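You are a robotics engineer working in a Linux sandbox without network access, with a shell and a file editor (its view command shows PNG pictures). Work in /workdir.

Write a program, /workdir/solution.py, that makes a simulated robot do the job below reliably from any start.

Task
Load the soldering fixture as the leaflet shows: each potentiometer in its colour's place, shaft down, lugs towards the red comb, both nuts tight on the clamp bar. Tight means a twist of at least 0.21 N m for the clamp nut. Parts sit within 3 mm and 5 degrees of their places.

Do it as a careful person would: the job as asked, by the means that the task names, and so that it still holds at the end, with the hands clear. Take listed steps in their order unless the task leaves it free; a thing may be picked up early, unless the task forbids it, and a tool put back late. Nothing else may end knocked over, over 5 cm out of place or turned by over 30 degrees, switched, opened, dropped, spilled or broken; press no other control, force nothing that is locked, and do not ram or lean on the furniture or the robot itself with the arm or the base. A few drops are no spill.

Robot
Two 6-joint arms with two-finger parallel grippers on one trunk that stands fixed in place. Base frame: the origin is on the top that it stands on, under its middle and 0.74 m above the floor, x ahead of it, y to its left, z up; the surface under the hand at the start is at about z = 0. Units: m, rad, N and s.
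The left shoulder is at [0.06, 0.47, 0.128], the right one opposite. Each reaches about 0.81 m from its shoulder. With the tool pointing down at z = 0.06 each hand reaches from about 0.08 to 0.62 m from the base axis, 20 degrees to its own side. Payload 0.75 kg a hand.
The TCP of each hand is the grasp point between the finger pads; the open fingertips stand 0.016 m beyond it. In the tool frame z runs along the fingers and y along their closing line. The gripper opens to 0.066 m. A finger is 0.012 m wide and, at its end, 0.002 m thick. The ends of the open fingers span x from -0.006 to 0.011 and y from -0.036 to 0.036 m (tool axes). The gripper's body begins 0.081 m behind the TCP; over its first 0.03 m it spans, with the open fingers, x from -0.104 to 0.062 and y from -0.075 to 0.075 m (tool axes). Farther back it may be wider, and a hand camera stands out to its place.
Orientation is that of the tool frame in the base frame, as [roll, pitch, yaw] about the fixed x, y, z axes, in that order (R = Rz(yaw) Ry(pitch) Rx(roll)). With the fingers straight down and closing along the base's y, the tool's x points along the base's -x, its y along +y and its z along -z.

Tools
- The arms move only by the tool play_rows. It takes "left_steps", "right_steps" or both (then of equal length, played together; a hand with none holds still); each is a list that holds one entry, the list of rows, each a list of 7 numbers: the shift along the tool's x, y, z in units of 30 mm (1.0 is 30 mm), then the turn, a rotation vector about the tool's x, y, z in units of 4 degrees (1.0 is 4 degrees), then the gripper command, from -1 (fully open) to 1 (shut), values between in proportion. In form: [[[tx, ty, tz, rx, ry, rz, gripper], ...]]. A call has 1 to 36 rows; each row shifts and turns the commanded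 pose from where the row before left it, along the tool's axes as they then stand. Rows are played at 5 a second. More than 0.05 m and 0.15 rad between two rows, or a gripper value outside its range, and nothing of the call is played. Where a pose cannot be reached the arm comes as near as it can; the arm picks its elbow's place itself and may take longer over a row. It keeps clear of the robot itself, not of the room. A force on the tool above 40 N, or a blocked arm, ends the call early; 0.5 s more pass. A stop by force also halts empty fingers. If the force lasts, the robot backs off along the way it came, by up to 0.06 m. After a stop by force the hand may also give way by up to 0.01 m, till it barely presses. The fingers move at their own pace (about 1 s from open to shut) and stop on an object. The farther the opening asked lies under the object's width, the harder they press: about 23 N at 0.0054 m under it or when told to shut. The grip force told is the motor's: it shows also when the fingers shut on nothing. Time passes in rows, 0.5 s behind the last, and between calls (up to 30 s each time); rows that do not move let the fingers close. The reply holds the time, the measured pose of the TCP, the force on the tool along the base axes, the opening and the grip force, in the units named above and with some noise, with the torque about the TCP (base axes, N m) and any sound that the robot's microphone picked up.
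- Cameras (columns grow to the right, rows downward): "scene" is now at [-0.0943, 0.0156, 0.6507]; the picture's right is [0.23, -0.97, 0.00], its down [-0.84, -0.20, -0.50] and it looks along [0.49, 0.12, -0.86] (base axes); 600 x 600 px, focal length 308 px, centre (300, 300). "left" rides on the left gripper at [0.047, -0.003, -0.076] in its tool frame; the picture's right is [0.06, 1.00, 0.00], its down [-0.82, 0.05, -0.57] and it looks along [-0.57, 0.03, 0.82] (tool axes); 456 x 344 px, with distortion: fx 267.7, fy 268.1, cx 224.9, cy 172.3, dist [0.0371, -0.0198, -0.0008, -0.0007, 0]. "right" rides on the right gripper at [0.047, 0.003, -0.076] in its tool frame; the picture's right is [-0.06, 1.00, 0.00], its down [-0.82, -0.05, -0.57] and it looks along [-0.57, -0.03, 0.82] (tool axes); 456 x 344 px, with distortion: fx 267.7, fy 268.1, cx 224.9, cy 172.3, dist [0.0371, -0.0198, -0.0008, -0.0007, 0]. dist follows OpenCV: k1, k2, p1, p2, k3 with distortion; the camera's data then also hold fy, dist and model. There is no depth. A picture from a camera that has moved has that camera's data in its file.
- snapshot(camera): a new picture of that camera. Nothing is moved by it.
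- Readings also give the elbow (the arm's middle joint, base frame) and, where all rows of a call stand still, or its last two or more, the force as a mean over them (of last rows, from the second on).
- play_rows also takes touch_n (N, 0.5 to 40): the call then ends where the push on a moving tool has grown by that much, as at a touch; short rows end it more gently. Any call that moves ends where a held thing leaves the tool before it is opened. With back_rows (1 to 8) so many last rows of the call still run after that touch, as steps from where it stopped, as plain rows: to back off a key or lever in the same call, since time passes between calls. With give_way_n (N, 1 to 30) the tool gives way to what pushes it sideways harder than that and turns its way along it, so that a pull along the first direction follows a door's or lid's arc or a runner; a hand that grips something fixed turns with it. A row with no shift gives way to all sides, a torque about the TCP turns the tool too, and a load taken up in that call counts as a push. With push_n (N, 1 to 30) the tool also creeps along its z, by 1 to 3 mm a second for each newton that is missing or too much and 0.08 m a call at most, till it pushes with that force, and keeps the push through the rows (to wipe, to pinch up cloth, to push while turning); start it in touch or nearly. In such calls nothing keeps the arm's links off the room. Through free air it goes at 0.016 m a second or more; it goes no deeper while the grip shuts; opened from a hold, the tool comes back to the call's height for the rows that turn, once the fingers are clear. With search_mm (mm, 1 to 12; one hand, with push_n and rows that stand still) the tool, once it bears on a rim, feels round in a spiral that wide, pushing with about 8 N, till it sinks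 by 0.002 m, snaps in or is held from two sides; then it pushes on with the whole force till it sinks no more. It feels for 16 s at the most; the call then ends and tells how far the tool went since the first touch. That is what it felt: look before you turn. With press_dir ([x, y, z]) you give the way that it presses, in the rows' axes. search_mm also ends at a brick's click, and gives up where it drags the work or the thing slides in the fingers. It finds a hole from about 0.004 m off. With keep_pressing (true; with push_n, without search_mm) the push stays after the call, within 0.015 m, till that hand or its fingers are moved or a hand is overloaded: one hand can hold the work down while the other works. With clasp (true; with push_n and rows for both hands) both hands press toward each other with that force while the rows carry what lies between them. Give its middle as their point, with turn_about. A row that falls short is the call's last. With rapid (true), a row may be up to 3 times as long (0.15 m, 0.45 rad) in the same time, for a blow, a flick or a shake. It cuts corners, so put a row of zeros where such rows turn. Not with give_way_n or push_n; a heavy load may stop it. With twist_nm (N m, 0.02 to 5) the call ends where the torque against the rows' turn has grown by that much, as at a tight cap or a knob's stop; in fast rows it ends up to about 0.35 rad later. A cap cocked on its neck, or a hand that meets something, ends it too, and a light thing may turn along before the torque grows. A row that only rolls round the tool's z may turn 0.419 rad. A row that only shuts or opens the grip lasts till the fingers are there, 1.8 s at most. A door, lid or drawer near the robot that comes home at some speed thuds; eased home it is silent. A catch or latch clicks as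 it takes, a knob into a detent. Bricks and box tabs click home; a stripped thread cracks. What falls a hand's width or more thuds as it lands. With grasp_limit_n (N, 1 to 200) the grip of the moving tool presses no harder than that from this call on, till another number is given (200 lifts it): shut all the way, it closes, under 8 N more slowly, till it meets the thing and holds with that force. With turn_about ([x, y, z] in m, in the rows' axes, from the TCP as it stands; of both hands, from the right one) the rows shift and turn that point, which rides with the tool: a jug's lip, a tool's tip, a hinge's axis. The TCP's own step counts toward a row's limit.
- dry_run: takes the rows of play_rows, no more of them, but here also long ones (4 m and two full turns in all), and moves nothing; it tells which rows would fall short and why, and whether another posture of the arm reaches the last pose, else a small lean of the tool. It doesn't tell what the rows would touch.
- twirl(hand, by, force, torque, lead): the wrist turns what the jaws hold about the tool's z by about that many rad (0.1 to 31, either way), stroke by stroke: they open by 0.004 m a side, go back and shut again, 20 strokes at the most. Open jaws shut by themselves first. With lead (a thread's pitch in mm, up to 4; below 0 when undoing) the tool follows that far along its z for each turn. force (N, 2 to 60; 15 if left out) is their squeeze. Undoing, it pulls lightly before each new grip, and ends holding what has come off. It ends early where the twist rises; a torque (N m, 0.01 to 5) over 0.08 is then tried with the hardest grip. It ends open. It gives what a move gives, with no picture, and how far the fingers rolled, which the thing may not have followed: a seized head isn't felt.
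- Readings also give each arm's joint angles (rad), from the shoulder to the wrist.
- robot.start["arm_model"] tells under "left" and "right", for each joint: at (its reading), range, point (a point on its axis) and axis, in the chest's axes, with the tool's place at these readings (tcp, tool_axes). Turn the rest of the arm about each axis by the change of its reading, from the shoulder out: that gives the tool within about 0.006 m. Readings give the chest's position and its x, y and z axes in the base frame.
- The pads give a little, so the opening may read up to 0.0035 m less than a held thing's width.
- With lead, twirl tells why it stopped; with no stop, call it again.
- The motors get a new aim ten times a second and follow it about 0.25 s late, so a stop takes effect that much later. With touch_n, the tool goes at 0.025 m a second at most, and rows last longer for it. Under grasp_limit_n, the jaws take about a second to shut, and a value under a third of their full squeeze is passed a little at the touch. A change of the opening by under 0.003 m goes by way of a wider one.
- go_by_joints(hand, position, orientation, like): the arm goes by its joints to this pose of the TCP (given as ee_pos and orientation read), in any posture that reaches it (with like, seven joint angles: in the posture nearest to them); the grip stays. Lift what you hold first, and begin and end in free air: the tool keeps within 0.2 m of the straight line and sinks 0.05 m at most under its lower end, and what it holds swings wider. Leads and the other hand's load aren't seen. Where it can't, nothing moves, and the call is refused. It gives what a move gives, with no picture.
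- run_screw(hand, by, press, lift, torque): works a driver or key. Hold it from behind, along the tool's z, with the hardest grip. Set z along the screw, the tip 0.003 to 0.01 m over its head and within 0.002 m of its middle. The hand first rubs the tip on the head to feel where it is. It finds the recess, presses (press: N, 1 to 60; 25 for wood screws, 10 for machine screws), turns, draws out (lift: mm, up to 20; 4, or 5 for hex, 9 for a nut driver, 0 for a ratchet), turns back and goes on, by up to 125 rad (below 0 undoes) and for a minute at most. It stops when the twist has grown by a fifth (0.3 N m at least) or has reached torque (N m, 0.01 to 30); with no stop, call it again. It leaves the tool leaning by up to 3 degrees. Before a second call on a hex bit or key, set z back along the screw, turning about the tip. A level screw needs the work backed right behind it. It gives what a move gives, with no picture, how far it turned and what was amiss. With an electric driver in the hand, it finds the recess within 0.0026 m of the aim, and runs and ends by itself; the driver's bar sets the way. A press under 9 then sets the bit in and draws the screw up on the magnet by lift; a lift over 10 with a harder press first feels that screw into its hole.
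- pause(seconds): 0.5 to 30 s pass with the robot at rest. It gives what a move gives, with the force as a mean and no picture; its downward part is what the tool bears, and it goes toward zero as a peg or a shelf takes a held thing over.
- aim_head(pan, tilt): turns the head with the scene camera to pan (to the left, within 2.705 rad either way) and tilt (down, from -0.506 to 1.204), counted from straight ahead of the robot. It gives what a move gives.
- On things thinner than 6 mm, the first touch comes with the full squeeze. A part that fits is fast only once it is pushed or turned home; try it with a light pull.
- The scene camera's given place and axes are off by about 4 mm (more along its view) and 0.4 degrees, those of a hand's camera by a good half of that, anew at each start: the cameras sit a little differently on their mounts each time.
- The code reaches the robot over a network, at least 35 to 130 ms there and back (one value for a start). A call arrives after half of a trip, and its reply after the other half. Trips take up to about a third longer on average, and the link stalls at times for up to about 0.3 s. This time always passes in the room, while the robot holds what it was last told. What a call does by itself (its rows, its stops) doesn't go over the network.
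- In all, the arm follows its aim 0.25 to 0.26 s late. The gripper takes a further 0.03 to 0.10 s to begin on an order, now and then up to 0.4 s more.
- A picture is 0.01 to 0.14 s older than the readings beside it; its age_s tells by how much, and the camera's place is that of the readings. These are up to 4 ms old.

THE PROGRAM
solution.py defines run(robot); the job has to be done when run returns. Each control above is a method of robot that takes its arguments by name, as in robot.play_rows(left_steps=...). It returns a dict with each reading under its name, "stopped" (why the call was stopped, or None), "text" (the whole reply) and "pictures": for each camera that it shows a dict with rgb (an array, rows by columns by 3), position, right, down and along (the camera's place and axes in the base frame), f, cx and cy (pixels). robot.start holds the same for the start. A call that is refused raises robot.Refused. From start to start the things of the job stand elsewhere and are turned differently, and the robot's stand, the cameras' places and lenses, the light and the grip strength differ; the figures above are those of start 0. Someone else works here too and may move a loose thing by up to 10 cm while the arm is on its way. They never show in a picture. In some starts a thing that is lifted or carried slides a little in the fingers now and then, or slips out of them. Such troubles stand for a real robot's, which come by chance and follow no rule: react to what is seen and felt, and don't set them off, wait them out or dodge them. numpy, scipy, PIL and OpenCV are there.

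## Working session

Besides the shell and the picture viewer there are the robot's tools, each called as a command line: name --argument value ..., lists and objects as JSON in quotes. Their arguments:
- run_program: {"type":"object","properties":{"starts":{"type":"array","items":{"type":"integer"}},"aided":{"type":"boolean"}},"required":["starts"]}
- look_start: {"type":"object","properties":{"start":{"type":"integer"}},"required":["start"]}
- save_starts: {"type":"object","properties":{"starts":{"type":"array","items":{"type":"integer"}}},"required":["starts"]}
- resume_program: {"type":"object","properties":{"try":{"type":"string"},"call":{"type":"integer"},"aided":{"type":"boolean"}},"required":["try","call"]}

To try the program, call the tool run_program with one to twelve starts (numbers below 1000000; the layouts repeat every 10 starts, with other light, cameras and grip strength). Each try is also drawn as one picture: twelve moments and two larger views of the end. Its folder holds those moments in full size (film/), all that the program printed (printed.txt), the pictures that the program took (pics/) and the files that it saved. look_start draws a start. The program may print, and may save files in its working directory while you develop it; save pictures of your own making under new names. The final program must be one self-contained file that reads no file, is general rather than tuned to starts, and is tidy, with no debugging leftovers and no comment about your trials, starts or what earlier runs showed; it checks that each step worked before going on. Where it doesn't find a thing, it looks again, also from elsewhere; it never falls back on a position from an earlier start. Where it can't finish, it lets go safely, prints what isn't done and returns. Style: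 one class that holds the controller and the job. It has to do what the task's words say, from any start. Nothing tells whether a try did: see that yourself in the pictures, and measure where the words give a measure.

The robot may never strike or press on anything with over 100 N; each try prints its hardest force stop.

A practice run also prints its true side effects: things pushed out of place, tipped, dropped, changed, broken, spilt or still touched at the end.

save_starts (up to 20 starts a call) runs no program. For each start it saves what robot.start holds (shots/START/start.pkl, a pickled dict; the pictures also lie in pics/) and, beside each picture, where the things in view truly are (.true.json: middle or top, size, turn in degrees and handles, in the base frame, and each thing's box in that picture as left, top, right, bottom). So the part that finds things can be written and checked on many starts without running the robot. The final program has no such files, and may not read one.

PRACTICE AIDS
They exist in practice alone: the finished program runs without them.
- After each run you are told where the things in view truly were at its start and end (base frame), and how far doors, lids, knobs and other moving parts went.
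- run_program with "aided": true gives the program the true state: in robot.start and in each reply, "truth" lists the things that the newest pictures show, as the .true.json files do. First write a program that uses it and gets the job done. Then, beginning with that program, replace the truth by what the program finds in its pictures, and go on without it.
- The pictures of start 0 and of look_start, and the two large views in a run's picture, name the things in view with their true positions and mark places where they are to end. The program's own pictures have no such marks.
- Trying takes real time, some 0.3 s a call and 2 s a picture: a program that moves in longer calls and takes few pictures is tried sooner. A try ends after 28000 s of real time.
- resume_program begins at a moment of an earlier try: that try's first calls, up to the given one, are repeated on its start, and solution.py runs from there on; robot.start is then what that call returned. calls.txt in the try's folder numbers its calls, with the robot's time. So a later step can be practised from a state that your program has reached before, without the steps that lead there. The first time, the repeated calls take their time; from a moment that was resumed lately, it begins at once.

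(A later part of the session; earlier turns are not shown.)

```bash
cd /workdir; cat src/20_class.py src/25_find.py
```

```text
class FixtureLoader:
    """The controller of both arms and the job."""

    MATCH = 0.55  # the share of an outline that must fit
    TOUCH = 6  # N of upward force that friction alone does not give
    STROKE, TORQUE = 5.0, 0.29  # rad of one stroke on a nut; N m at the wrist, friction included, that make it tight
    ARM_SPREAD = np.r_[np.array([0.7, 0.7, 1.0, 3, 3, 3]) * DEG, [7 * MM] * 3, [0.4 * DEG] * 3]
    PLAY_SPREAD = np.r_[[0.6 * MM] * 3, [0.15 * DEG] * 3]
    MOUNT_SPREAD = np.r_[[2.5 * MM] * 3, [0.25 * DEG] * 3]
    SCENE_SPREAD = np.r_[4 * MM, 4 * MM, 7 * MM, [0.45 * DEG] * 3]

    UPPER_ARM_BULK = bulk([((-15, -60, -30), (30, 60, 310)), ((0, -55, 270), (95, 55, 330))], 400)
    FOREARM_BULK = bulk([((-35, -45, -20), (35, 45, 330))], 60)
    TRUNK_BULK = bulk([((-55, -55, 0), (55, 55, 25)), ((-55, -36, 0), (36, 36, 115)),
                       ((-105, -30, 90), (-10, 30, 270)), ((-170, -30, 270), (-70, 30, 480))], 30)
    BASE_BULK = bulk([((-105, -48, 0), (105, 48, 20)), ((-48, -105, 0), (48, 105, 20)), ((-80, -80, 0), (80, 80, 20)),
                      ((-195, -60, 0), (72, 60, 80)), ((-50, -75, 0), (50, 75, 150))], 15)
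    UNKNOWN_POT_BULK = bulk([((-17, -17, 0), (17, 17, 34))])
    WALLS_BULK = bulk([((-900, -900, 0), (-460, 900, 900)), ((-900, 375, 0), (900, 900, 900))], 2000)
    CLUTTER_BULK = bulk([((-460, 215, 0), (-335, 375, 50)), ((-345, 300, 0), (-225, 375, 50)), ((240, 305, 0), (350, 375, 50)),
                         ((335, 215, 0), (580, 375, 50)), ((450, -130, 0), (900, 140, 14)), ((461, -120, 0), (900, 130, 45)),
                         ((580, 195, 0), (900, 375, 70)), ((580, 230, 0), (900, 375, 270))], 15)

    RISING_LAG = np.array([-2.5, 0, -3.5, -2, -3, -1.5]) * 1e-3
    FALLING_LAG = np.array([2.5, 4, 10.5, 3, 5.5, 3]) * 1e-3
    POSTURES = np.array([(-2.2, 2.2), (-1.2, 1.12), (0.55, 2.95), (-2.0, 2.0), (0.3, 2.08), (-2.85, 2.85)])

    def __init__(self, robot):
        self.robot = robot
        self.shapes = part_shapes()
        self.random = np.random.default_rng(0)
        self.state, self.covariance, self.slots = np.zeros(0), np.zeros((0, 0)), {}
        self.things, self.count = {}, 0
        self.surface = pot_surface()
        self.arms = {hand: self.new_arm(hand) for hand in SIDE}
        self.set_slot("scene", self.SCENE_SPREAD)
        self.todo, self.tries, self.uncalibrated = self.steps(), Counter(), ["right", "left"]

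    # ------------------------------------------------------------------ kinematics

    def new_arm(self, hand):
        start = self.robot.start
        model = start["arm_model"][hand]
        signs = np.array([-SIDE[hand], 1, 1, -SIDE[hand], 1, -SIDE[hand]])
        joints = [0, 1, 3, 4, 5, 6]
        self.set_slot(hand, self.ARM_SPREAD)
        self.set_slot(hand + " play", self.PLAY_SPREAD)
        self.set_slot(hand + " mount", self.MOUNT_SPREAD)
        q = signs * np.array(start[hand + "_joint angles"])[joints]
        return SimpleNamespace(
            shoulder=np.add(model["point"][1], start["chest position"]), signs=signs, joints=joints,
            q=q, seen_q=q, aim=q, aim_known=False, rising=np.ones(6, bool), learnt=np.zeros(6),
            grip=-1.0, opening=start[hand + "_opening"], push=0.0, twist=0.0,
            mount=inverse(self.read_pose(start, hand)) @ self.picture_pose(start["pictures"][hand]))

    @staticmethod
    def read_pose(reply, hand):
        return frame(reply[hand + "_ee_pos"], Rotation.from_euler("xyz", reply[hand + "_orientation"]).as_rotvec())

    def links(self, hand, q):
        """Frames at the base, shoulder, elbow, forearm, wrist and TCP for these joint angles."""
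        base = frame(self.arms[hand].shoulder, (0, 0, q[0]))
        shoulder = base @ spin(y=q[1])
        elbow = shoulder @ frame((ELBOW_OFFSET, 0, UPPER_ARM), (0, q[2], 0))
        forearm = elbow @ spin(z=q[3])
        wrist = forearm @ frame((0, 0, FOREARM), (0, q[4], 0))
        return base, shoulder, elbow, forearm, wrist, wrist @ frame((0, 0, WRIST_TO_TCP), (0, 0, q[5]))

    def joint_twists(self, hand, q):
        links = self.links(hand, q)
        axes = np.array([link[:3, axis] for link, axis in zip(links, (2, 1, 1, 2, 1, 2))])
        return np.vstack([np.cross([link[:3, 3] for link in links], axes).T, axes.T])

    def solve(self, hand, pose):
        """Joint angles (elbow up, wrist unflipped) that read as this pose, or None out of reach."""
        x, y, z = apply(pose, (0, 0, -WRIST_TO_TCP)) - self.arms[hand].shoulder
        upper, bend = np.hypot(UPPER_ARM, ELBOW_OFFSET), np.arctan2(ELBOW_OFFSET, UPPER_ARM)
        cosine = (x * x + y * y + z * z - upper ** 2 - FOREARM ** 2) / (2 * upper * FOREARM)
        if abs(cosine) > 1:
            return None
        fold = np.arccos(cosine)
        base = np.arctan2(y, x)
        shoulder = np.arctan2(np.hypot(x, y), z) - np.arctan2(FOREARM * np.sin(fold), upper + FOREARM * cosine) - bend
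        wrist = inverse(spin(z=base) @ spin(y=shoulder + fold + bend)) @ pose
        return np.array([base, shoulder, fold + bend, np.arctan2(wrist[1, 2], wrist[0, 2]),
                         np.arccos(np.clip(wrist[2, 2], -1, 1)), np.arctan2(wrist[2, 1], -wrist[2, 0])])

    def footing(self, hand):
        """How the arm stands off the frame that the pictures are measured in."""
        return frame(self.value(hand)[6:9], self.value(hand)[9:])

    def tool(self, hand, q=None):
        """Where the tool truly is at these readings, as far as is known."""
        error, play = self.value(hand), self.value(hand + " play")
        read = self.links(hand, (self.arms[hand].q if q is None else q) + error[:6])[-1]
        return self.footing(hand) @ read @ frame(play[:3], play[3:])

    def joints_for(self, hand, pose):
        """The readings at which the tool truly has this pose, or None."""
        error, play = self.value(hand), self.value(hand + " play")
        q = self.solve(hand, inverse(self.footing(hand)) @ pose @ inverse(frame(play[:3], play[3:])))
        return None if q is None else q - error[:6]

    # ------------------------------------------------------------------ what is known

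    def value(self, name):
        return self.state[self.slots[name]]

    def set_slot(self, name, spread):
        """Gives the state a fresh, independent block of unknowns."""
        if name not in self.slots:
            self.slots[name] = slice(len(self.state), len(self.state) + len(spread))
            self.state = np.pad(self.state, (0, len(spread)))
            self.covariance = np.pad(self.covariance, (0, len(spread)))
        self.state[self.slots[name]] = 0
        self.covariance[self.slots[name]] = self.covariance[:, self.slots[name]] = 0
        self.loosen(name, spread)

    def loosen(self, name, spread, about=None):
        """Adds uncertainty; for a thing it may be given in the axes of a frame that rides on it."""
        root = np.diag(spread) if about is None else adjoint(about) * spread
        self.covariance[self.slots[name], self.slots[name]] += root @ root.T

    def put(self, name, kind, pose, spread, hand=None):
        """Notes a thing at a pose, in the room or in a hand's tool frame; spread is in mm and degrees."""
        self.things[name] = SimpleNamespace(kind=kind, anchor=pose, hand=hand, examined=bool(hand), seated=False)
        self.set_slot(name, in_units(spread))

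    def forget(self, name):
        gone = self.slots.pop(name)
        keep = np.delete(np.arange(len(self.state)), gone)
        self.state, self.covariance = self.state[keep], self.covariance[np.ix_(keep, keep)]
        self.slots = {key: slot if slot.start < gone.start else slice(slot.start - 6, slot.stop - 6)
                      for key, slot in self.slots.items()}
        del self.things[name]

    def named(self, *kinds):
        return [name for name, thing in self.things.items() if thing.kind in kinds]

    def local_pose(self, name):
        return self.things[name].anchor @ frame(self.value(name)[:3], self.value(name)[3:])

    def pose(self, name):
        hand = self.things[name].hand
        return self.tool(hand) @ self.local_pose(name) if hand else self.local_pose(name)

    def tool_twists(self, hand):
        """How each unknown moves the tool."""
        twists = np.zeros((6, len(self.state)))
        twists[:, self.slots[hand]] = np.hstack([self.joint_twists(hand, self.arms[hand].q + self.value(hand)[:6]),
                                                 np.eye(6)])
        twists[:, self.slots[hand + " play"]] = adjoint(self.tool(hand))
        return twists

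    def thing_twists(self, name):
        hand = self.things[name].hand
        twists = self.tool_twists(hand) if hand else np.zeros((6, len(self.state)))
        twists[:, self.slots[name]] = adjoint(self.pose(name))
        return twists

    # ------------------------------------------------------------------ cameras

    @staticmethod
    def picture_pose(picture):
        axes = np.column_stack([picture["right"], picture["down"], picture["along"]])
        return frame(picture["position"], Rotation.from_matrix(axes).as_rotvec())

    def make_view(self, camera, picture):
        rgb = cv2.GaussianBlur(picture["rgb"].astype(np.float32), (0, 0), 0.5)
        sample = rgb[::4, ::4].reshape(-1, 3)
        grey = np.median(sample[(sample.min(axis=1) > 0.65 * sample.max(axis=1)) & (sample[:, 1] >= np.median(sample))], axis=0)
        view = SimpleNamespace(
            camera=camera, rgb=rgb * (140 / grey), noise=0.6 if camera == "scene" else 0.3,
            bias=(0.6, 0.6, 0.6) if camera == "scene" else (0.12, 0.12, 0.25),
            given=self.picture_pose(picture), focal=np.array([picture["f"], picture.get("fy", picture["f"])]),
            centre=np.array([picture["cx"], picture["cy"]]), lens=np.array(picture.get("dist", np.zeros(5)), float))
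        for hand, arm in self.arms.items():
            kept = np.exp(-np.abs(arm.q - arm.seen_q) @ [2, 2, 2, 1, 1, 1])
            slot = self.slots[hand + " play"]
            self.state[slot] *= kept
            self.covariance[slot] *= kept
            self.covariance[:, slot] *= kept
            self.loosen(hand + " play", self.PLAY_SPREAD * np.sqrt(1 - kept ** 2))
            arm.seen_q = arm.q
        return view

    def eye(self, view):
        """The camera's true pose."""
        if view.camera == "scene":
            return view.given @ frame(self.value("scene")[:3], self.value("scene")[3:])
        return self.tool(view.camera) @ self.mount(view.camera)

    def mount(self, hand):
        error = self.value(hand + " mount")
        return self.arms[hand].mount @ frame(error[:3], error[3:])

    def eye_twists(self, view):
        held = view.camera in SIDE
        twists = self.tool_twists(view.camera) if held else np.zeros((6, len(self.state)))
        twists[:, self.slots[view.camera + " mount" if held else "scene"]] = adjoint(self.eye(view))
        return twists

    @staticmethod
    def pixels(view, points):
        """Pixels of points in the camera's frame."""
        flat = np.clip(points[..., :2] / np.maximum(points[..., 2:], 1e-4), -1.5, 1.5)
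        x, y = flat[..., 0], flat[..., 1]
        k1, k2, p1, p2, _ = view.lens
        r2 = x * x + y * y
        radial = 1 + k1 * r2 + k2 * r2 * r2
        bent = np.stack([x * radial + 2 * p1 * x * y + p2 * (r2 + 2 * x * x),
                         y * radial + 2 * p2 * x * y + p1 * (r2 + 2 * y * y)], axis=-1)
        return bent * view.focal + view.centre

    def on_level(self, view, pixels, height):
        """Where the rays through these pixels meet a level plane."""
        flat = cv2.undistortPoints(((np.reshape(pixels, (-1, 1, 2)) - view.centre) / view.focal), np.eye(3), view.lens)
        eye = self.eye(view)
        rays = np.pad(flat[:, 0], ((0, 0), (0, 1)), constant_values=1) @ eye[:3, :3].T
        return eye[:3, 3] + rays * ((height - eye[2, 3]) / np.minimum(rays[:, 2:], -1e-3))

    def free_pixels(self, view, margin=3):
        """The part of a picture that the camera's own fingers leave free."""
        free = np.ones(view.rgb.shape[:2], np.uint8)
        if view.camera in SIDE:
            to_camera = inverse(self.mount(view.camera))
            for s in (-1, 1):
                corners = np.array([(16.5, 20, -28), (8, 0, 16), (-2.8, 0, 16), (-15, 2, -40)]) * MM
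                corners[:, 1] = s * (corners[:, 1] + self.arms[view.camera].opening / 2)
                outer, near, far, inner = self.pixels(view, apply(to_camera, corners))
                knuckle = near + (outer - near) * 46 / max(outer[1] - near[1], 1)
                outline = [near, far, far + 4 * (inner - far), (228 + s * 500, 700), knuckle + (s * 500, -15), knuckle]
                cv2.fillPoly(free, [np.int32(outline)], 0)
        return cv2.erode(free, np.ones((2 * margin + 1,) * 2, np.uint8), borderValue=0)

    def arm_bodies(self, hand, q=None, opening=None):
        """(pose, bulk) of an arm's upper arm, forearm and gripper."""
        q = self.arms[hand].q if q is None else q
        _, shoulder, elbow, *_ = self.footing(hand) @ self.links(hand, q + self.value(hand)[:6])
        opening = self.arms[hand].opening if opening is None else opening
        return [(shoulder, self.UPPER_ARM_BULK), (elbow, self.FOREARM_BULK),
                (self.tool(hand, q), gripper_bulk(round(opening / MM)))]

    def bodies(self, skip):
        """(pose, bulk) of all that is known but the arms and things named in `skip`."""
        found = [(self.pose(name), self.UNKNOWN_POT_BULK if thing.kind in COLOURS and not thing.examined
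                  else self.shapes[thing.kind]) for name, thing in self.things.items() if name not in skip]
        found += [(np.eye(4), self.TRUNK_BULK)] + [(self.footing(side) @ shift(*arm.shoulder[:2]), self.BASE_BULK)
                                                   for side, arm in self.arms.items()]
        return found + [body for hand in SIDE if hand not in skip for body in self.arm_bodies(hand)]

    def hidden(self, origin, points, skip):
        """Which of these points in the room lie behind a known thing or an arm."""
        covered = np.zeros(len(points), bool)
        for pose, body in self.bodies(skip):
            to_local = inverse(pose)
            boxes = body.boxes + np.array([[0.6], [-0.6]]) * MM
            covered |= crossings(apply(to_local, origin), apply(to_local, points), boxes).min(axis=1) < 0.999
        return covered

    def uncovered(self, view, skip=()):
        """The pixels that no arm or known thing covers, but for those in `skip`."""
        free, to_camera = self.free_pixels(view), inverse(self.eye(view))
        for pose, body in self.bodies([view.camera, *skip]):
            for corners in body.boxes:
                points = apply(to_camera @ pose, box(*corners.T))
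                if points[:, 2].min() < 0.01 < points[:, 2].max():
                    points = apply(to_camera @ pose, bulk([corners / MM], 15).cloud)
                if len(points := points[points[:, 2] > 0.01]):
< truncated lines 270-427 >
..., 1)):
            self.put(name, name, shift(y=s * self.arms[view.camera].opening / 2), [0.1, 0.1, 0.1, 0.2, 0.2, 0.2], view.camera)
        match = self.fit([view], names, names)
        for name in names:
            self.forget(name)
        return min(match.values(), default=0)

    # ------------------------------------------------------------------ finding things

    def on_bench(self, points, margin=0.0):
        x, y = apply(inverse(self.pose("plate")), points).T[:2] / MM
        return (BENCH_X[0] + margin < x) & (x < BENCH_X[1] - margin) & (BENCH_Y[0] + margin < y) & (y < BENCH_Y[1] - margin)

    def plan_view(self, view, height, skip):
        """The picture laid on a level plane in cells of 2 mm: colours, which cells show, and where they are."""
        x, y = np.meshgrid(np.arange(-0.12, 0.7, 2 * MM), np.arange(-0.42, 0.68, 2 * MM))
        cells = np.stack([x, y, np.full_like(x, height)], axis=-1)
        pixels = np.float32(self.pixels(view, apply(inverse(self.eye(view)), cells)))
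        shown = cv2.remap(self.uncovered(view, skip), pixels, None, cv2.INTER_NEAREST) > 0
        if "plate" in self.things:
            shown &= self.on_bench(cells.reshape(-1, 3), -30).reshape(x.shape)
        return cv2.remap(view.rgb, pixels, None, cv2.INTER_LINEAR), shown, cells

    def pattern(self, kind, rgb, table):
        """Spots on a block (x and y in mm, weight) and a field over the plan view on which they add up where it lies."""
        if kind == "nest":
            dark = tone_of(rgb, "dark")
            spots = [(x, 0, 1 / 14) for x in (-STUD_X, *PLACES_X[:-1], STUD_X)]
            spots += [(x + s * 8.8, -11.5, 1 / 45) for x in PLACES_X for s in ENDS]
            return np.array(spots), np.clip(5 * (cv2.GaussianBlur(dark, (0, 0), 0.8) - cv2.GaussianBlur(dark, (0, 0), 2.5)), -0.5, 1)
        low, high = self.shapes[kind].boxes[0] / MM
        x, y = np.meshgrid(np.arange(low[0] - 13, high[0] + 14, 2), np.arange(low[1] - 13, high[1] + 14, 2))
        outside = np.maximum.reduce([low[0] - x, x - high[0], low[1] - y, y - high[1]])
        weights = (outside < 0) / np.sum(outside < 0) - (outside > 4) / np.sum(outside > 4)
        tone = {"plate": "dark", "rack": "wood", "comb": "red", "clamp": "orange"}[kind]
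        field = 1.3 * (tone_of(rgb, tone) - tone_of(table, tone))
        if kind == "clamp":
            field -= 2 * np.maximum(tone_of(rgb, "red") - 0.6, 0)
        if kind == "comb":
            field -= np.maximum(tone_of(rgb, "green") + 0.6, 0)
        return np.column_stack([x.ravel(), y.ravel(), weights.ravel()]), np.clip(field, 0, 1)

    def best_pattern(self, view, kind, yaws):
        """The score and level pose at which a block's pattern fits best."""
        height = self.shapes[kind].boxes[0, 1, 2] * (1 if kind == "nest" else 0.8)
        rgb, shown, cells = self.plan_view(view, height, [kind, *self.named("nut", *COLOURS)])
        spots, field = self.pattern(kind, rgb, np.median(rgb[shown], axis=0))
        best = (-np.inf, None)
        for yaw in yaws:
            kernel = np.zeros((221, 221), np.float32)
            column, row = (apply(spin(z=yaw), spots * (0.5, 0.5, 0))[:, :2] + 110).round().astype(int).T
            np.add.at(kernel, (row, column), spots[:, 2])
            scores = cv2.filter2D(np.float32(field * shown), -1, kernel, borderType=cv2.BORDER_CONSTANT)
            _, score, _, (column, row) = cv2.minMaxLoc(scores)
            if score > best[0]:
                best = (score, frame((*cells[row, column, :2], 0), (0, 0, yaw)))
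        return best

    def find_block(self, view, kind):
        """Looks for the plate, the rack or a bar anywhere in the picture and notes it if its outline fits there."""
        yaws = {"plate": np.arange(-130, -50, 2), "nest": np.arange(0, 360, 1.5)}.get(kind, np.arange(-90, 90, 2.5))
        score, pose = self.best_pattern(view, kind, yaws * DEG)
        self.put(kind, kind, pose, [4, 4, 0.05, 0.05, 0.05, 1.2])
        if score < 0.25 or self.fit([view], [kind], [kind]).get(kind, 0) < self.MATCH:
            self.forget(kind)
        return kind in self.things

    def find_leaflet(self, view):
        """The leaflet leans behind the plate; its outline tells just where."""
        self.put("leaflet", "leaflet", self.pose("plate") @ frame((0, 0.175, 0), (-30 * DEG, 0, 0)), [14, 14, 2, 0.5, 0.3, 2])
        before = self.state.copy(), self.covariance.copy()
        seen = self.fit([view], ["leaflet"], ["leaflet"]).get("leaflet", 0) >= self.MATCH
        pose = self.pose("leaflet") @ shift(y=0 if seen else -0.015)
        self.state, self.covariance = before
        self.put("leaflet", "leaflet", pose, [0] * 6)

    def new_name(self, kind):
        self.count += 1
        return f"{kind} {self.count}"

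    def colour_spots(self, view, colour):
        """Pixels of the patches of this colour that have a potentiometer's size and lie on the bench."""
        strength = tone_of(view.rgb, colour)
        mask = np.uint8(strength > 0.26)
        clear = self.uncovered(view, [name for name in self.things if name != "leaflet"])
        _, labels, stats, centres = cv2.connectedComponentsWithStats(cv2.morphologyEx(mask, cv2.MORPH_CLOSE, np.ones((2, 2))))
        points = self.on_level(view, centres, 0.02)
        depth = apply(inverse(self.eye(view)), points)[:, 2]
        sizes = stats[:, 4] / (0.016 * view.focal[0] / depth) ** 2
        for label in np.flatnonzero(sizes[1:] > 8) + 1:
            cv2.fillConvexPoly(clear, cv2.convexHull(cv2.findNonZero(np.uint8(labels == label))), 0)
        return [centres[k] for k in range(1, len(centres))
                if 0.25 < sizes[k] < 4.5 and strength[labels == k].max() > 0.38 and stats[k, 4] >= 5 and clear[labels == k].mean() > 0.8
                and self.on_bench(points[k]) and (view.camera == "scene" or depth[k] < 0.45)]

    def pot_pixel(self, view, name):
        """Where a potentiometer's body should show, and its size there."""
        point = apply(inverse(self.eye(view)) @ self.pose(name), (0, 0, 0.026))
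        return self.pixels(view, point), 0.016 * view.focal[0] / max(point[2], 0.02)

    def spot_pots(self, view):
        """Notes the potentiometers that are new in this picture and forgets the loose ones that have gone."""
        for colour in COLOURS:
            spots = self.colour_spots(view, colour)
            strength = tone_of(view.rgb, colour)
            for name in self.named(colour):
                thing, (pixel, size) = self.things[name], self.pot_pixel(view, name)
                reach = size * (0.75 if thing.examined else 1.5)
                near = [k for k, spot in enumerate(spots) if np.linalg.norm(spot - pixel) < reach]
                if near:
                    spots.pop(min(near, key=lambda k: np.linalg.norm(spots[k] - pixel)))
                elif not thing.hand and not thing.seated and size > 5 and self.shows(view, name, pixel, 1.5 * size):
                    if cv2.getRectSubPix(strength, (int(size),) * 2, tuple(pixel)).max() < 0.3:
                        self.forget(name)
            for point in self.on_level(view, spots, 0.02) if spots else ():
                self.put(self.new_name(colour), colour, shift(*point[:2]), [6, 6, 6, 1, 1, 1])

    def shows(self, view, name, pixel, radius):
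        """Whether nothing else known covers the picture round this pixel."""
        free = np.float32(self.uncovered(view, [name, "plate"]))
        inside = np.all((pixel > radius) & (pixel < np.subtract(free.shape[::-1], radius)))
        return inside and cv2.getRectSubPix(free, (int(radius) + 1,) * 2, tuple(pixel)).min() > 0.5

    def spot_nuts(self, view):
        """Notes the dark discs of a nut's size that are new in this picture."""
        rgb, shown, cells = self.plan_view(view, 0.011, self.named(*COLOURS))
        light = np.where(shown, rgb.max(axis=2), np.median(rgb[shown]))
        radius = np.hypot(*np.meshgrid(*[np.arange(-26, 27, 2)] * 2))
        inner, ring = radius < 12.5, np.abs(radius - 22) < 3.5
        score = cv2.filter2D(np.log(light + 8), -1, ring / ring.sum() - inner / inner.sum(), borderType=cv2.BORDER_REPLICATE)
        score = np.pad(score[13:-13, 13:-13], 13)
        while score.max() > 0.35:
            row, column = np.unravel_index(score.argmax(), score.shape)
            cv2.circle(score, (int(column), int(row)), 12, 0, -1)
            patch = light[row - 13:row + 14, column - 13:column + 14]
            if np.percentile(patch[inner], 88) < 0.68 * np.percentile(patch[ring], 30) and self.on_bench(cells[row, column]):
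                name = self.new_name("nut")
                self.put(name, "nut", shift(*cells[row, column, :2]), [3, 3, 0.05, 0.05, 0.05, 0.05])
                if self.fit([view], [name], [name]).get(name, 0) < self.MATCH:
                    self.forget(name)

    def pot_evidence(self, view, name):
        """For each pixel, how much it speaks for body, disc, lug board and bare metal."""
        rgb = view.rgb
        coloured = np.clip(8 * (tone_of(rgb, self.things[name].kind) - 0.33), -2, 2)
        light = np.log(rgb.mean(axis=2) + 8)
        size = int(self.pot_pixel(view, name)[1])
        around = np.log(cv2.medianBlur(np.uint8(rgb.mean(axis=2).clip(0, 255)), 2 * size + 1) + 8.0)
        brown = np.minimum(tone_of(rgb, "red"), tone_of(rgb, "wood"))
        board = np.clip(12 * (brown - 0.07), -1.2, 3) * np.clip((110 - rgb[..., 1]) / 30, -0.3, 1) ** (brown > 0.07)
        metal = np.clip(8 * cv2.GaussianBlur(np.abs(light - around), (0, 0), size / 25) - 0.5, -0.5, 0.7)
        metal = np.where(np.ptp(rgb, axis=2) > 0.22 * rgb.max(axis=2), -0.5, metal)
        pale = np.clip(5 * (light - np.log(100)), -1.5, 0.7) - np.maximum(coloured, 0)
        fields = np.stack([coloured, pale, board, metal]) * self.uncovered(view, [name, "plate", "rack", *self.named(*COLOURS)])
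        return np.pad(fields, ((0, 0), (1, 1), (1, 1)))

    def pot_scores(self, view, evidence, turns, centres):
        """How well each guess at a potentiometer's turn and body centre explains the picture."""
        eye, surface = self.eye(view), self.surface
        origin = np.einsum("hji,hj->hi", turns, eye[:3, 3] - centres)
        sight = origin[:, None] - surface.points
        facing = np.maximum(np.einsum("hpi,pi->hp", unit(sight), surface.normals), 0)
        half = np.array([7.7, 7.7, 5.7]) * MM
        low, high = (-half - surface.points) / (sight + 1e-9), (half - surface.points) / (sight + 1e-9)
        enter, leave = np.minimum(low, high).max(axis=2), np.maximum(low, high).min(axis=2)
        points = (surface.points @ turns.transpose(0, 2, 1) + centres[:, None] - eye[:3, 3]) @ eye[:3, :3]
        column, row = np.clip(self.pixels(view, points).round() + 1, 0, np.subtract(evidence.shape[:0:-1], 1)).astype(int).T
        weights = facing * ((enter > leave) | (leave < 0)) * surface.areas / points[..., 2] ** 2
        return np.sum(weights * evidence[surface.looks, row.T, column.T], axis=1) * view.focal[0] ** 2

    def identify(self, views, name):
        """Finds how a potentiometer stands or lies, from close pictures. True if one pose fits them."""
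        view, colour = views[-1], self.things[name].kind
        pixel, size = self.pot_pixel(view, name)
        spots = [spot for spot in self.colour_spots(view, colour) if np.linalg.norm(spot - pixel) < 1.6 * size]
        if not spots:
            return False
        pixel = min(spots, key=lambda spot: np.linalg.norm(spot - pixel))
        rests = [(spin(), 26), (spin(x=np.pi), 6), (spin(x=-np.pi / 2), 8), (spin(y=np.pi / 2), 8), (spin(y=-np.pi / 2), 8),
                 (spin(x=125 * DEG), 13), (spin(x=45 * DEG), 17)]
        evidence = [self.pot_evidence(each, name) for each in views]

        def scores(turns, centres):
            return sum(self.pot_scores(*pair, turns, centres) for pair in zip(views, evidence)) / size ** 2

        ray = unit(self.on_level(view, pixel, 0)[0] - self.eye(view)[:3, 3])
        found = []
        for rest, height in rests:
            yaws = np.arange(0, 360, 10) * DEG
            turns = np.tile([(spin(z=yaw) @ rest)[:3, :3] for yaw in yaws], (3, 1, 1))
            centres = np.repeat([self.on_level(view, pixel, (height + up) * MM)[0] for up in (0, 12, 26)], len(yaws), axis=0)
            for width in (1, 0.7, 0.45, 0.3):
                best = np.argsort(-scores(turns, centres))[:8]
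                turns, centres = np.repeat(turns[best], 12, axis=0), np.repeat(centres[best], 12, axis=0)
                noise = self.random.normal(size=(len(turns), 7)) * width * (np.arange(len(turns)) % 12 > 0)[:, None]
                turns = Rotation.from_rotvec(noise[:, :3] * 7 * DEG).as_matrix() @ turns
                centres = centres + noise[:, 3:6] * 0.8 * MM + noise[:, 6:] * ray * 5 * MM
            score = scores(turns, centres)
            best = np.argmax(score)
            pose = frame(centres[best], Rotation.from_matrix(turns[best]).as_rotvec()) @ shift(z=-0.026)
            lowest = apply(pose, self.shapes[colour].cloud)[:, 2].min()
            found.append((score[best] - 0.02 * min(abs(lowest) / MM, 10), pose))
        found.sort(key=lambda pair: -pair[0])
        self.ranking = found
        return self.settle_pot(views, name, found[0][1])

    def settle_pot(self, views, name, guess):
        """Sharpens a potentiometer's pose, and sets it square if it may as well rest flat on the table."""
        colour, model = self.things[name].kind, self.shapes[self.things[name].kind]
        self.put(name, colour, guess, [0] * 6)
        self.loosen(name, in_units([3, 3, 3, 7, 7, 7]), shift(z=0.026))
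        before = self.state.copy(), self.covariance.copy()
        match = self.fit(views, [name], [name]).get(name, 0)
        free, pose = (self.state, self.covariance), self.pose(name)
        axis, centre = np.argmax(np.abs(pose[2, :3])), apply(pose, (0, 0, 0.026))
        up = pose[:3, axis] * np.sign(pose[2, axis])
        square = shift(*centre) @ frame(turn=unit(np.cross(up, (0, 0, 1))) * np.arccos(min(up[2], 1))) @ shift(*-centre) @ pose
        lowest = apply(square, model.cloud)[:, 2].min()
        square = shift(*self.on_level(views[-1], self.pot_pixel(views[-1], name)[0], centre[2] - lowest)[0] - centre) @ square
        if up[2] > np.cos(20 * DEG) and abs(lowest) < 9 * MM and distance(square, model, merged(self.bodies([*SIDE, name]))) > -MM:
            self.state, self.covariance = before
            level = np.arange(3) != axis
            self.put(name, colour, square, np.r_[np.where(level, 2, 0.1), np.where(level, 0.2, 3)])
            if self.fit(views, [name], [name]).get(name, 0) >= max(self.MATCH, match - 0.06):
                match = 1
            else:
                (self.state, self.covariance), self.things[name].anchor = free, guess
        if match < self.MATCH:
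            self.put(name, colour, shift(*centre[:2]), [6, 6, 6, 1, 1, 1])
        self.things[name].examined = match >= self.MATCH
        return self.things[name].examined
```

```bash
cd /workdir; sed -n 268,433p src/20_class.py
```

```text
                    points = apply(to_camera @ pose, bulk([corners / MM], 15).cloud)
                if len(points := points[points[:, 2] > 0.01]):
                    cv2.fillConvexPoly(free, cv2.convexHull(np.int32(self.pixels(view, points).round())), 0)
        return free

    # ------------------------------------------------------------------ matching outlines

    def outline(self, view, name):
        """The visible outline of a thing: pixels, outward normals and how the unknowns move them."""
        thing = self.things[name]
        model, eye = self.shapes[thing.kind], self.eye(view)
        relative = inverse(eye) @ self.pose(name)
        origin = inverse(relative)[:3, 3]
        sight = model.at - origin
        index = np.flatnonzero(np.sum(sight * model.face_a, 1) * np.sum(sight * model.face_b, 1) < 0)
        points = apply(relative, model.at[index])
        pixel = self.pixels(view, points)
        along = self.pixels(view, apply(relative, model.at[index] + model.along[index])) - pixel
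        outward = unit(np.cross(sight[index], model.along[index]))
        outward *= np.sign(np.sum(outward * (model.face_a + model.face_b)[index], 1))[:, None]
        beside = model.at[index] + outward * np.linalg.norm(sight[index], axis=1)[:, None] * 1.5 / view.focal[0]
        free = self.free_pixels(view) if not thing.kind.startswith("finger") else np.pad(
            np.ones(np.subtract(view.rgb.shape[:2], 8)), 4)
        column, row = np.clip(pixel.round(), 0, np.subtract(free.shape[::-1], 1)).astype(int).T
        keep = (points[:, 2] > 0.02) & (free[row, column] > 0) & (model.rank[index] < np.linalg.norm(along, axis=1) / 2)
        behind = crossings(origin, beside, model.boxes + np.array([[0.05], [-0.05]]) * MM)
        behind[model.owner[index, None] == np.arange(len(model.boxes))] = np.inf
        keep &= behind.min(axis=1) > np.where(model.owner[index] < 0, 0.98, 2)
        keep[keep] = ~self.hidden(eye[:3, 3], apply(self.pose(name), beside[keep]), [view.camera, name])
        index, points, pixel = index[keep], points[keep], pixel[keep]
        normal = unit(along[keep][:, ::-1] * (1, -1))
        normal *= np.sign(np.sum(normal * (self.pixels(view, apply(relative, beside[keep])) - pixel), 1))[:, None]
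        pull = np.column_stack([normal, -np.sum(normal * points[:, :2], 1) / points[:, 2]]) * view.focal[0] / points[:, 2:]
        return SimpleNamespace(name=name, view=view, pixel=pixel, normal=normal, tone=model.tone[index],
                               crosswise=np.abs(unit(model.along[index])[:, 0]) < 0.5,
                               rough=np.hypot(1, KNURL * (thing.kind == "nut") * view.focal[0] / points[:, 2]),
                               rows=np.hstack([pull, np.cross(points, pull)]),
                               twists=adjoint(inverse(eye)) @ (self.thing_twists(name) - self.eye_twists(view)))

    def scan(self, edge, reach):
        """Reads the picture across each outline point: offsets, how well a sharp edge fits there, and its steepness."""
        offsets = np.arange(-reach - 5, reach + 5.1, 0.5)
        grid = edge.pixel[:, None] + offsets[:, None] * edge.normal[:, None]
        sideways = 0.7 * edge.normal[:, None, ::-1] * (1, -1)
        rgb = sum(cv2.remap(edge.view.rgb, np.float32(grid + k * sideways), None, cv2.INTER_LINEAR,
                            borderMode=cv2.BORDER_REPLICATE) for k in (-1, 0, 1)) / 3
        fits = np.zeros((len(grid), len(offsets) - 18))
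        for tone in set(edge.tone):
            level = tone_of(rgb[edge.tone == tone], tone)
            step, slope = level[:, 6:-12] - level[:, 12:-6], level[:, :-18] - level[:, 18:]
            fits[edge.tone == tone] = step - np.maximum(slope - step, 0) * 0.6
        if not self.things[edge.name].kind.startswith("finger"):
            fits *= cv2.remap(self.free_pixels(edge.view, 2), np.float32(grid[:, 9:-9]), None, cv2.INTER_NEAREST)
        return offsets[9:-9], fits, np.linalg.norm(rgb[:, 10:-8] - rgb[:, 8:-10], axis=2)

    def find_edges(self, edge, limit):
        """Sets each outline point's distance to the edge that it most likely is, and the trust in that."""
        spread = np.sqrt(np.sum(edge.rows @ (edge.twists @ self.covariance @ edge.twists.T) * edge.rows, 1))
        spread = np.maximum(np.minimum(spread, limit), edge.rough)
        offsets, fits, steep = self.scan(edge, int(2.5 * spread.max() + 1))
        peak = np.zeros(steep.shape, bool)
        peak[:, 1:-1] = (steep[:, 1:-1] >= steep[:, :-2]) & (steep[:, 1:-1] > steep[:, 2:])
        score = peak * np.clip(fits, 0, 0.8) * np.exp(-0.25 * (offsets / spread[:, None]) ** 2)
        rows, best = np.arange(len(score)), np.clip(score.argmax(axis=1), 1, len(offsets) - 2)
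        before, at, after = (steep[rows, best + k] for k in (-1, 0, 1))
        edge.gap = offsets[best] + 0.25 * np.clip((before - after) / np.minimum(before - 2 * at + after, -1e-6), -1, 1)
        edge.trust = peak[rows, best] * np.clip(fits[rows, best] * 4 - 0.6, 0, 1)
        edge.spread = spread

    def search(self, edges):
        """Moves the state to the best of many draws from its uncertainty, for outlines that may be far off."""
        values, vectors = np.linalg.eigh(self.covariance)
        root = vectors * np.sqrt(np.maximum(values, 0))
        moves = [edge.rows @ edge.twists @ root for edge in edges]
        _, sizes, basis = np.linalg.svd(np.vstack(moves), full_matrices=False)
        basis = basis[sizes > 0.7 * np.sqrt(sum(map(len, moves)))]
        if not len(basis):
            return
        moves = [move @ basis.T for move in moves]
        scans = [self.scan(edge, int(min(3.5 * np.linalg.norm(move, axis=1).max() + 3, 70))) for edge, move in zip(edges, moves)]
        draws, width = self.random.normal(size=(1500, len(basis))) * 1.2, 1.0
        for _ in range(7):
            score = -0.004 * np.sum(draws ** 2, axis=1)
            for move, (offsets, fits, _) in zip(moves, scans):
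                blur = max(0.6 * width * np.sqrt(np.mean(np.sum(move ** 2, 1))), 1)
                thin = slice(None, None, len(move) // 120 + 1)
                field = cv2.GaussianBlur(np.clip(fits[thin], 0, 0.7), (int(3 * blur) * 2 + 1, 1), blur) * max(blur / 3, 1)
                place = np.clip((draws @ move[thin].T - offsets[0]) * 2, 0, len(offsets) - 1).round().astype(int)
                score += field[np.arange(len(field)), place].mean(axis=1) * len(move) / sum(map(len, moves))
            best = draws[np.argsort(-score)[:30]]
            width *= 0.55
            draws = np.vstack([best, np.repeat(best, 25, axis=0) + self.random.normal(size=(750, len(basis))) * width * 0.6])
        self.state = self.state + root @ (best[0] @ basis)

    def outlines(self, views, names):
        found = [self.outline(view, name) for view in views for name in names if self.in_sight(view, name)]
        return [edge for edge in found if len(edge.pixel) >= 10]

    def in_sight(self, view, name):
        if view.camera == "scene" and self.things[name].kind in COLOURS:
            return False
        points = apply(inverse(self.eye(view)) @ self.pose(name), self.shapes[self.things[name].kind].at[::7])
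        pixels = self.pixels(view, points[points[:, 2] > 0.02])
        return np.any(np.all((pixels > 0) & (pixels < view.rgb.shape[1::-1]), axis=1))

    def refine(self, views, names, prior):
        """One robust Kalman update from the outlines; returns the new covariance and each thing's matching share."""
        spread = self.covariance
        edges, posterior = [], spread
        for limit in (4, 3, 1.5, 1):
            edges = self.outlines(views, names)
            for edge in edges:
                self.find_edges(edge, limit)
            origin = self.state.copy()
            for cut in (2.5, 1.6, 1.0, 1.0):
                information, pull = np.zeros_like(spread), np.zeros(len(prior))
                for edge in edges:
                    edge.miss = edge.gap - edge.rows @ (edge.twists @ (self.state - origin))
                    weight = edge.trust * np.clip(1 - (edge.miss / (cut * (edge.spread + 0.3))) ** 2, 0, 1) ** 2
                    weight /= edge.view.noise ** 2 * (1 + len(weight) / 80)
                    bias = np.column_stack([edge.normal, np.ones(len(weight))]) * edge.view.bias
                    weighted = edge.rows.T * weight
                    weighted -= weighted @ bias @ np.linalg.solve(np.eye(3) + bias.T * weight @ bias, bias.T * weight)
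                    information += edge.twists.T @ (weighted @ edge.rows) @ edge.twists
                    pull += edge.twists.T @ (weighted @ (edge.gap + edge.rows @ (edge.twists @ (origin - prior))))
                posterior = np.linalg.solve(np.eye(len(prior)) + spread @ information, spread)
                self.state = prior + posterior @ pull
        self.edges = edges
        return (posterior + posterior.T) / 2, {name: self.share([edge for edge in edges if edge.name == name])
                                               for name in dict.fromkeys(edge.name for edge in edges)}

    def share(self, edges):
        """The share of one thing's outline that matches; a bar's long edges do not make up for its ends."""
        hits = np.concatenate([(edge.trust > 0.2) & (np.abs(edge.miss) < edge.rough) for edge in edges])
        ends = hits[np.concatenate([edge.crosswise for edge in edges])]
        return min(hits.mean(), ends.mean() + 0.25 if self.things[edges[0].name].kind in BARS and len(ends) > 12 else 1)

    def fit(self, views, names, *searches):
        """Refines the state from these pictures, after a wide search for each group of things in `searches`.

        Returns the matching share of each thing in sight. Things that match badly leave the state as it is.
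        """
        prior = self.state.copy()
        for group in searches:
            if edges := self.outlines(views, group):
                self.search(edges)
        covariance, match = self.refine(views, names, prior)
        good = [name for name in match if match[name] >= self.MATCH]
        if not good:
            self.state, covariance = prior, self.covariance
        elif len(good) < len(match):
            covariance, again = self.refine(views, good, prior)
            match.update(again)
        self.covariance = covariance
        return match

    def fit_fingers(self, view):
        """Finds how the hand's camera sits, from the open fingers."""
        names = [f"finger{s}" for s in (-1, 1)]
        for name, s in zip(names, (-1, 1)):
            self.put(name, name, shift(y=s * self.arms[view.camera].opening / 2), [0.1, 0.1, 0.1, 0.2, 0.2, 0.2], view.camera)
        match = self.fit([view], names, names)
        for name in names:
            self.forget(name)
        return min(match.values(), default=0)
```

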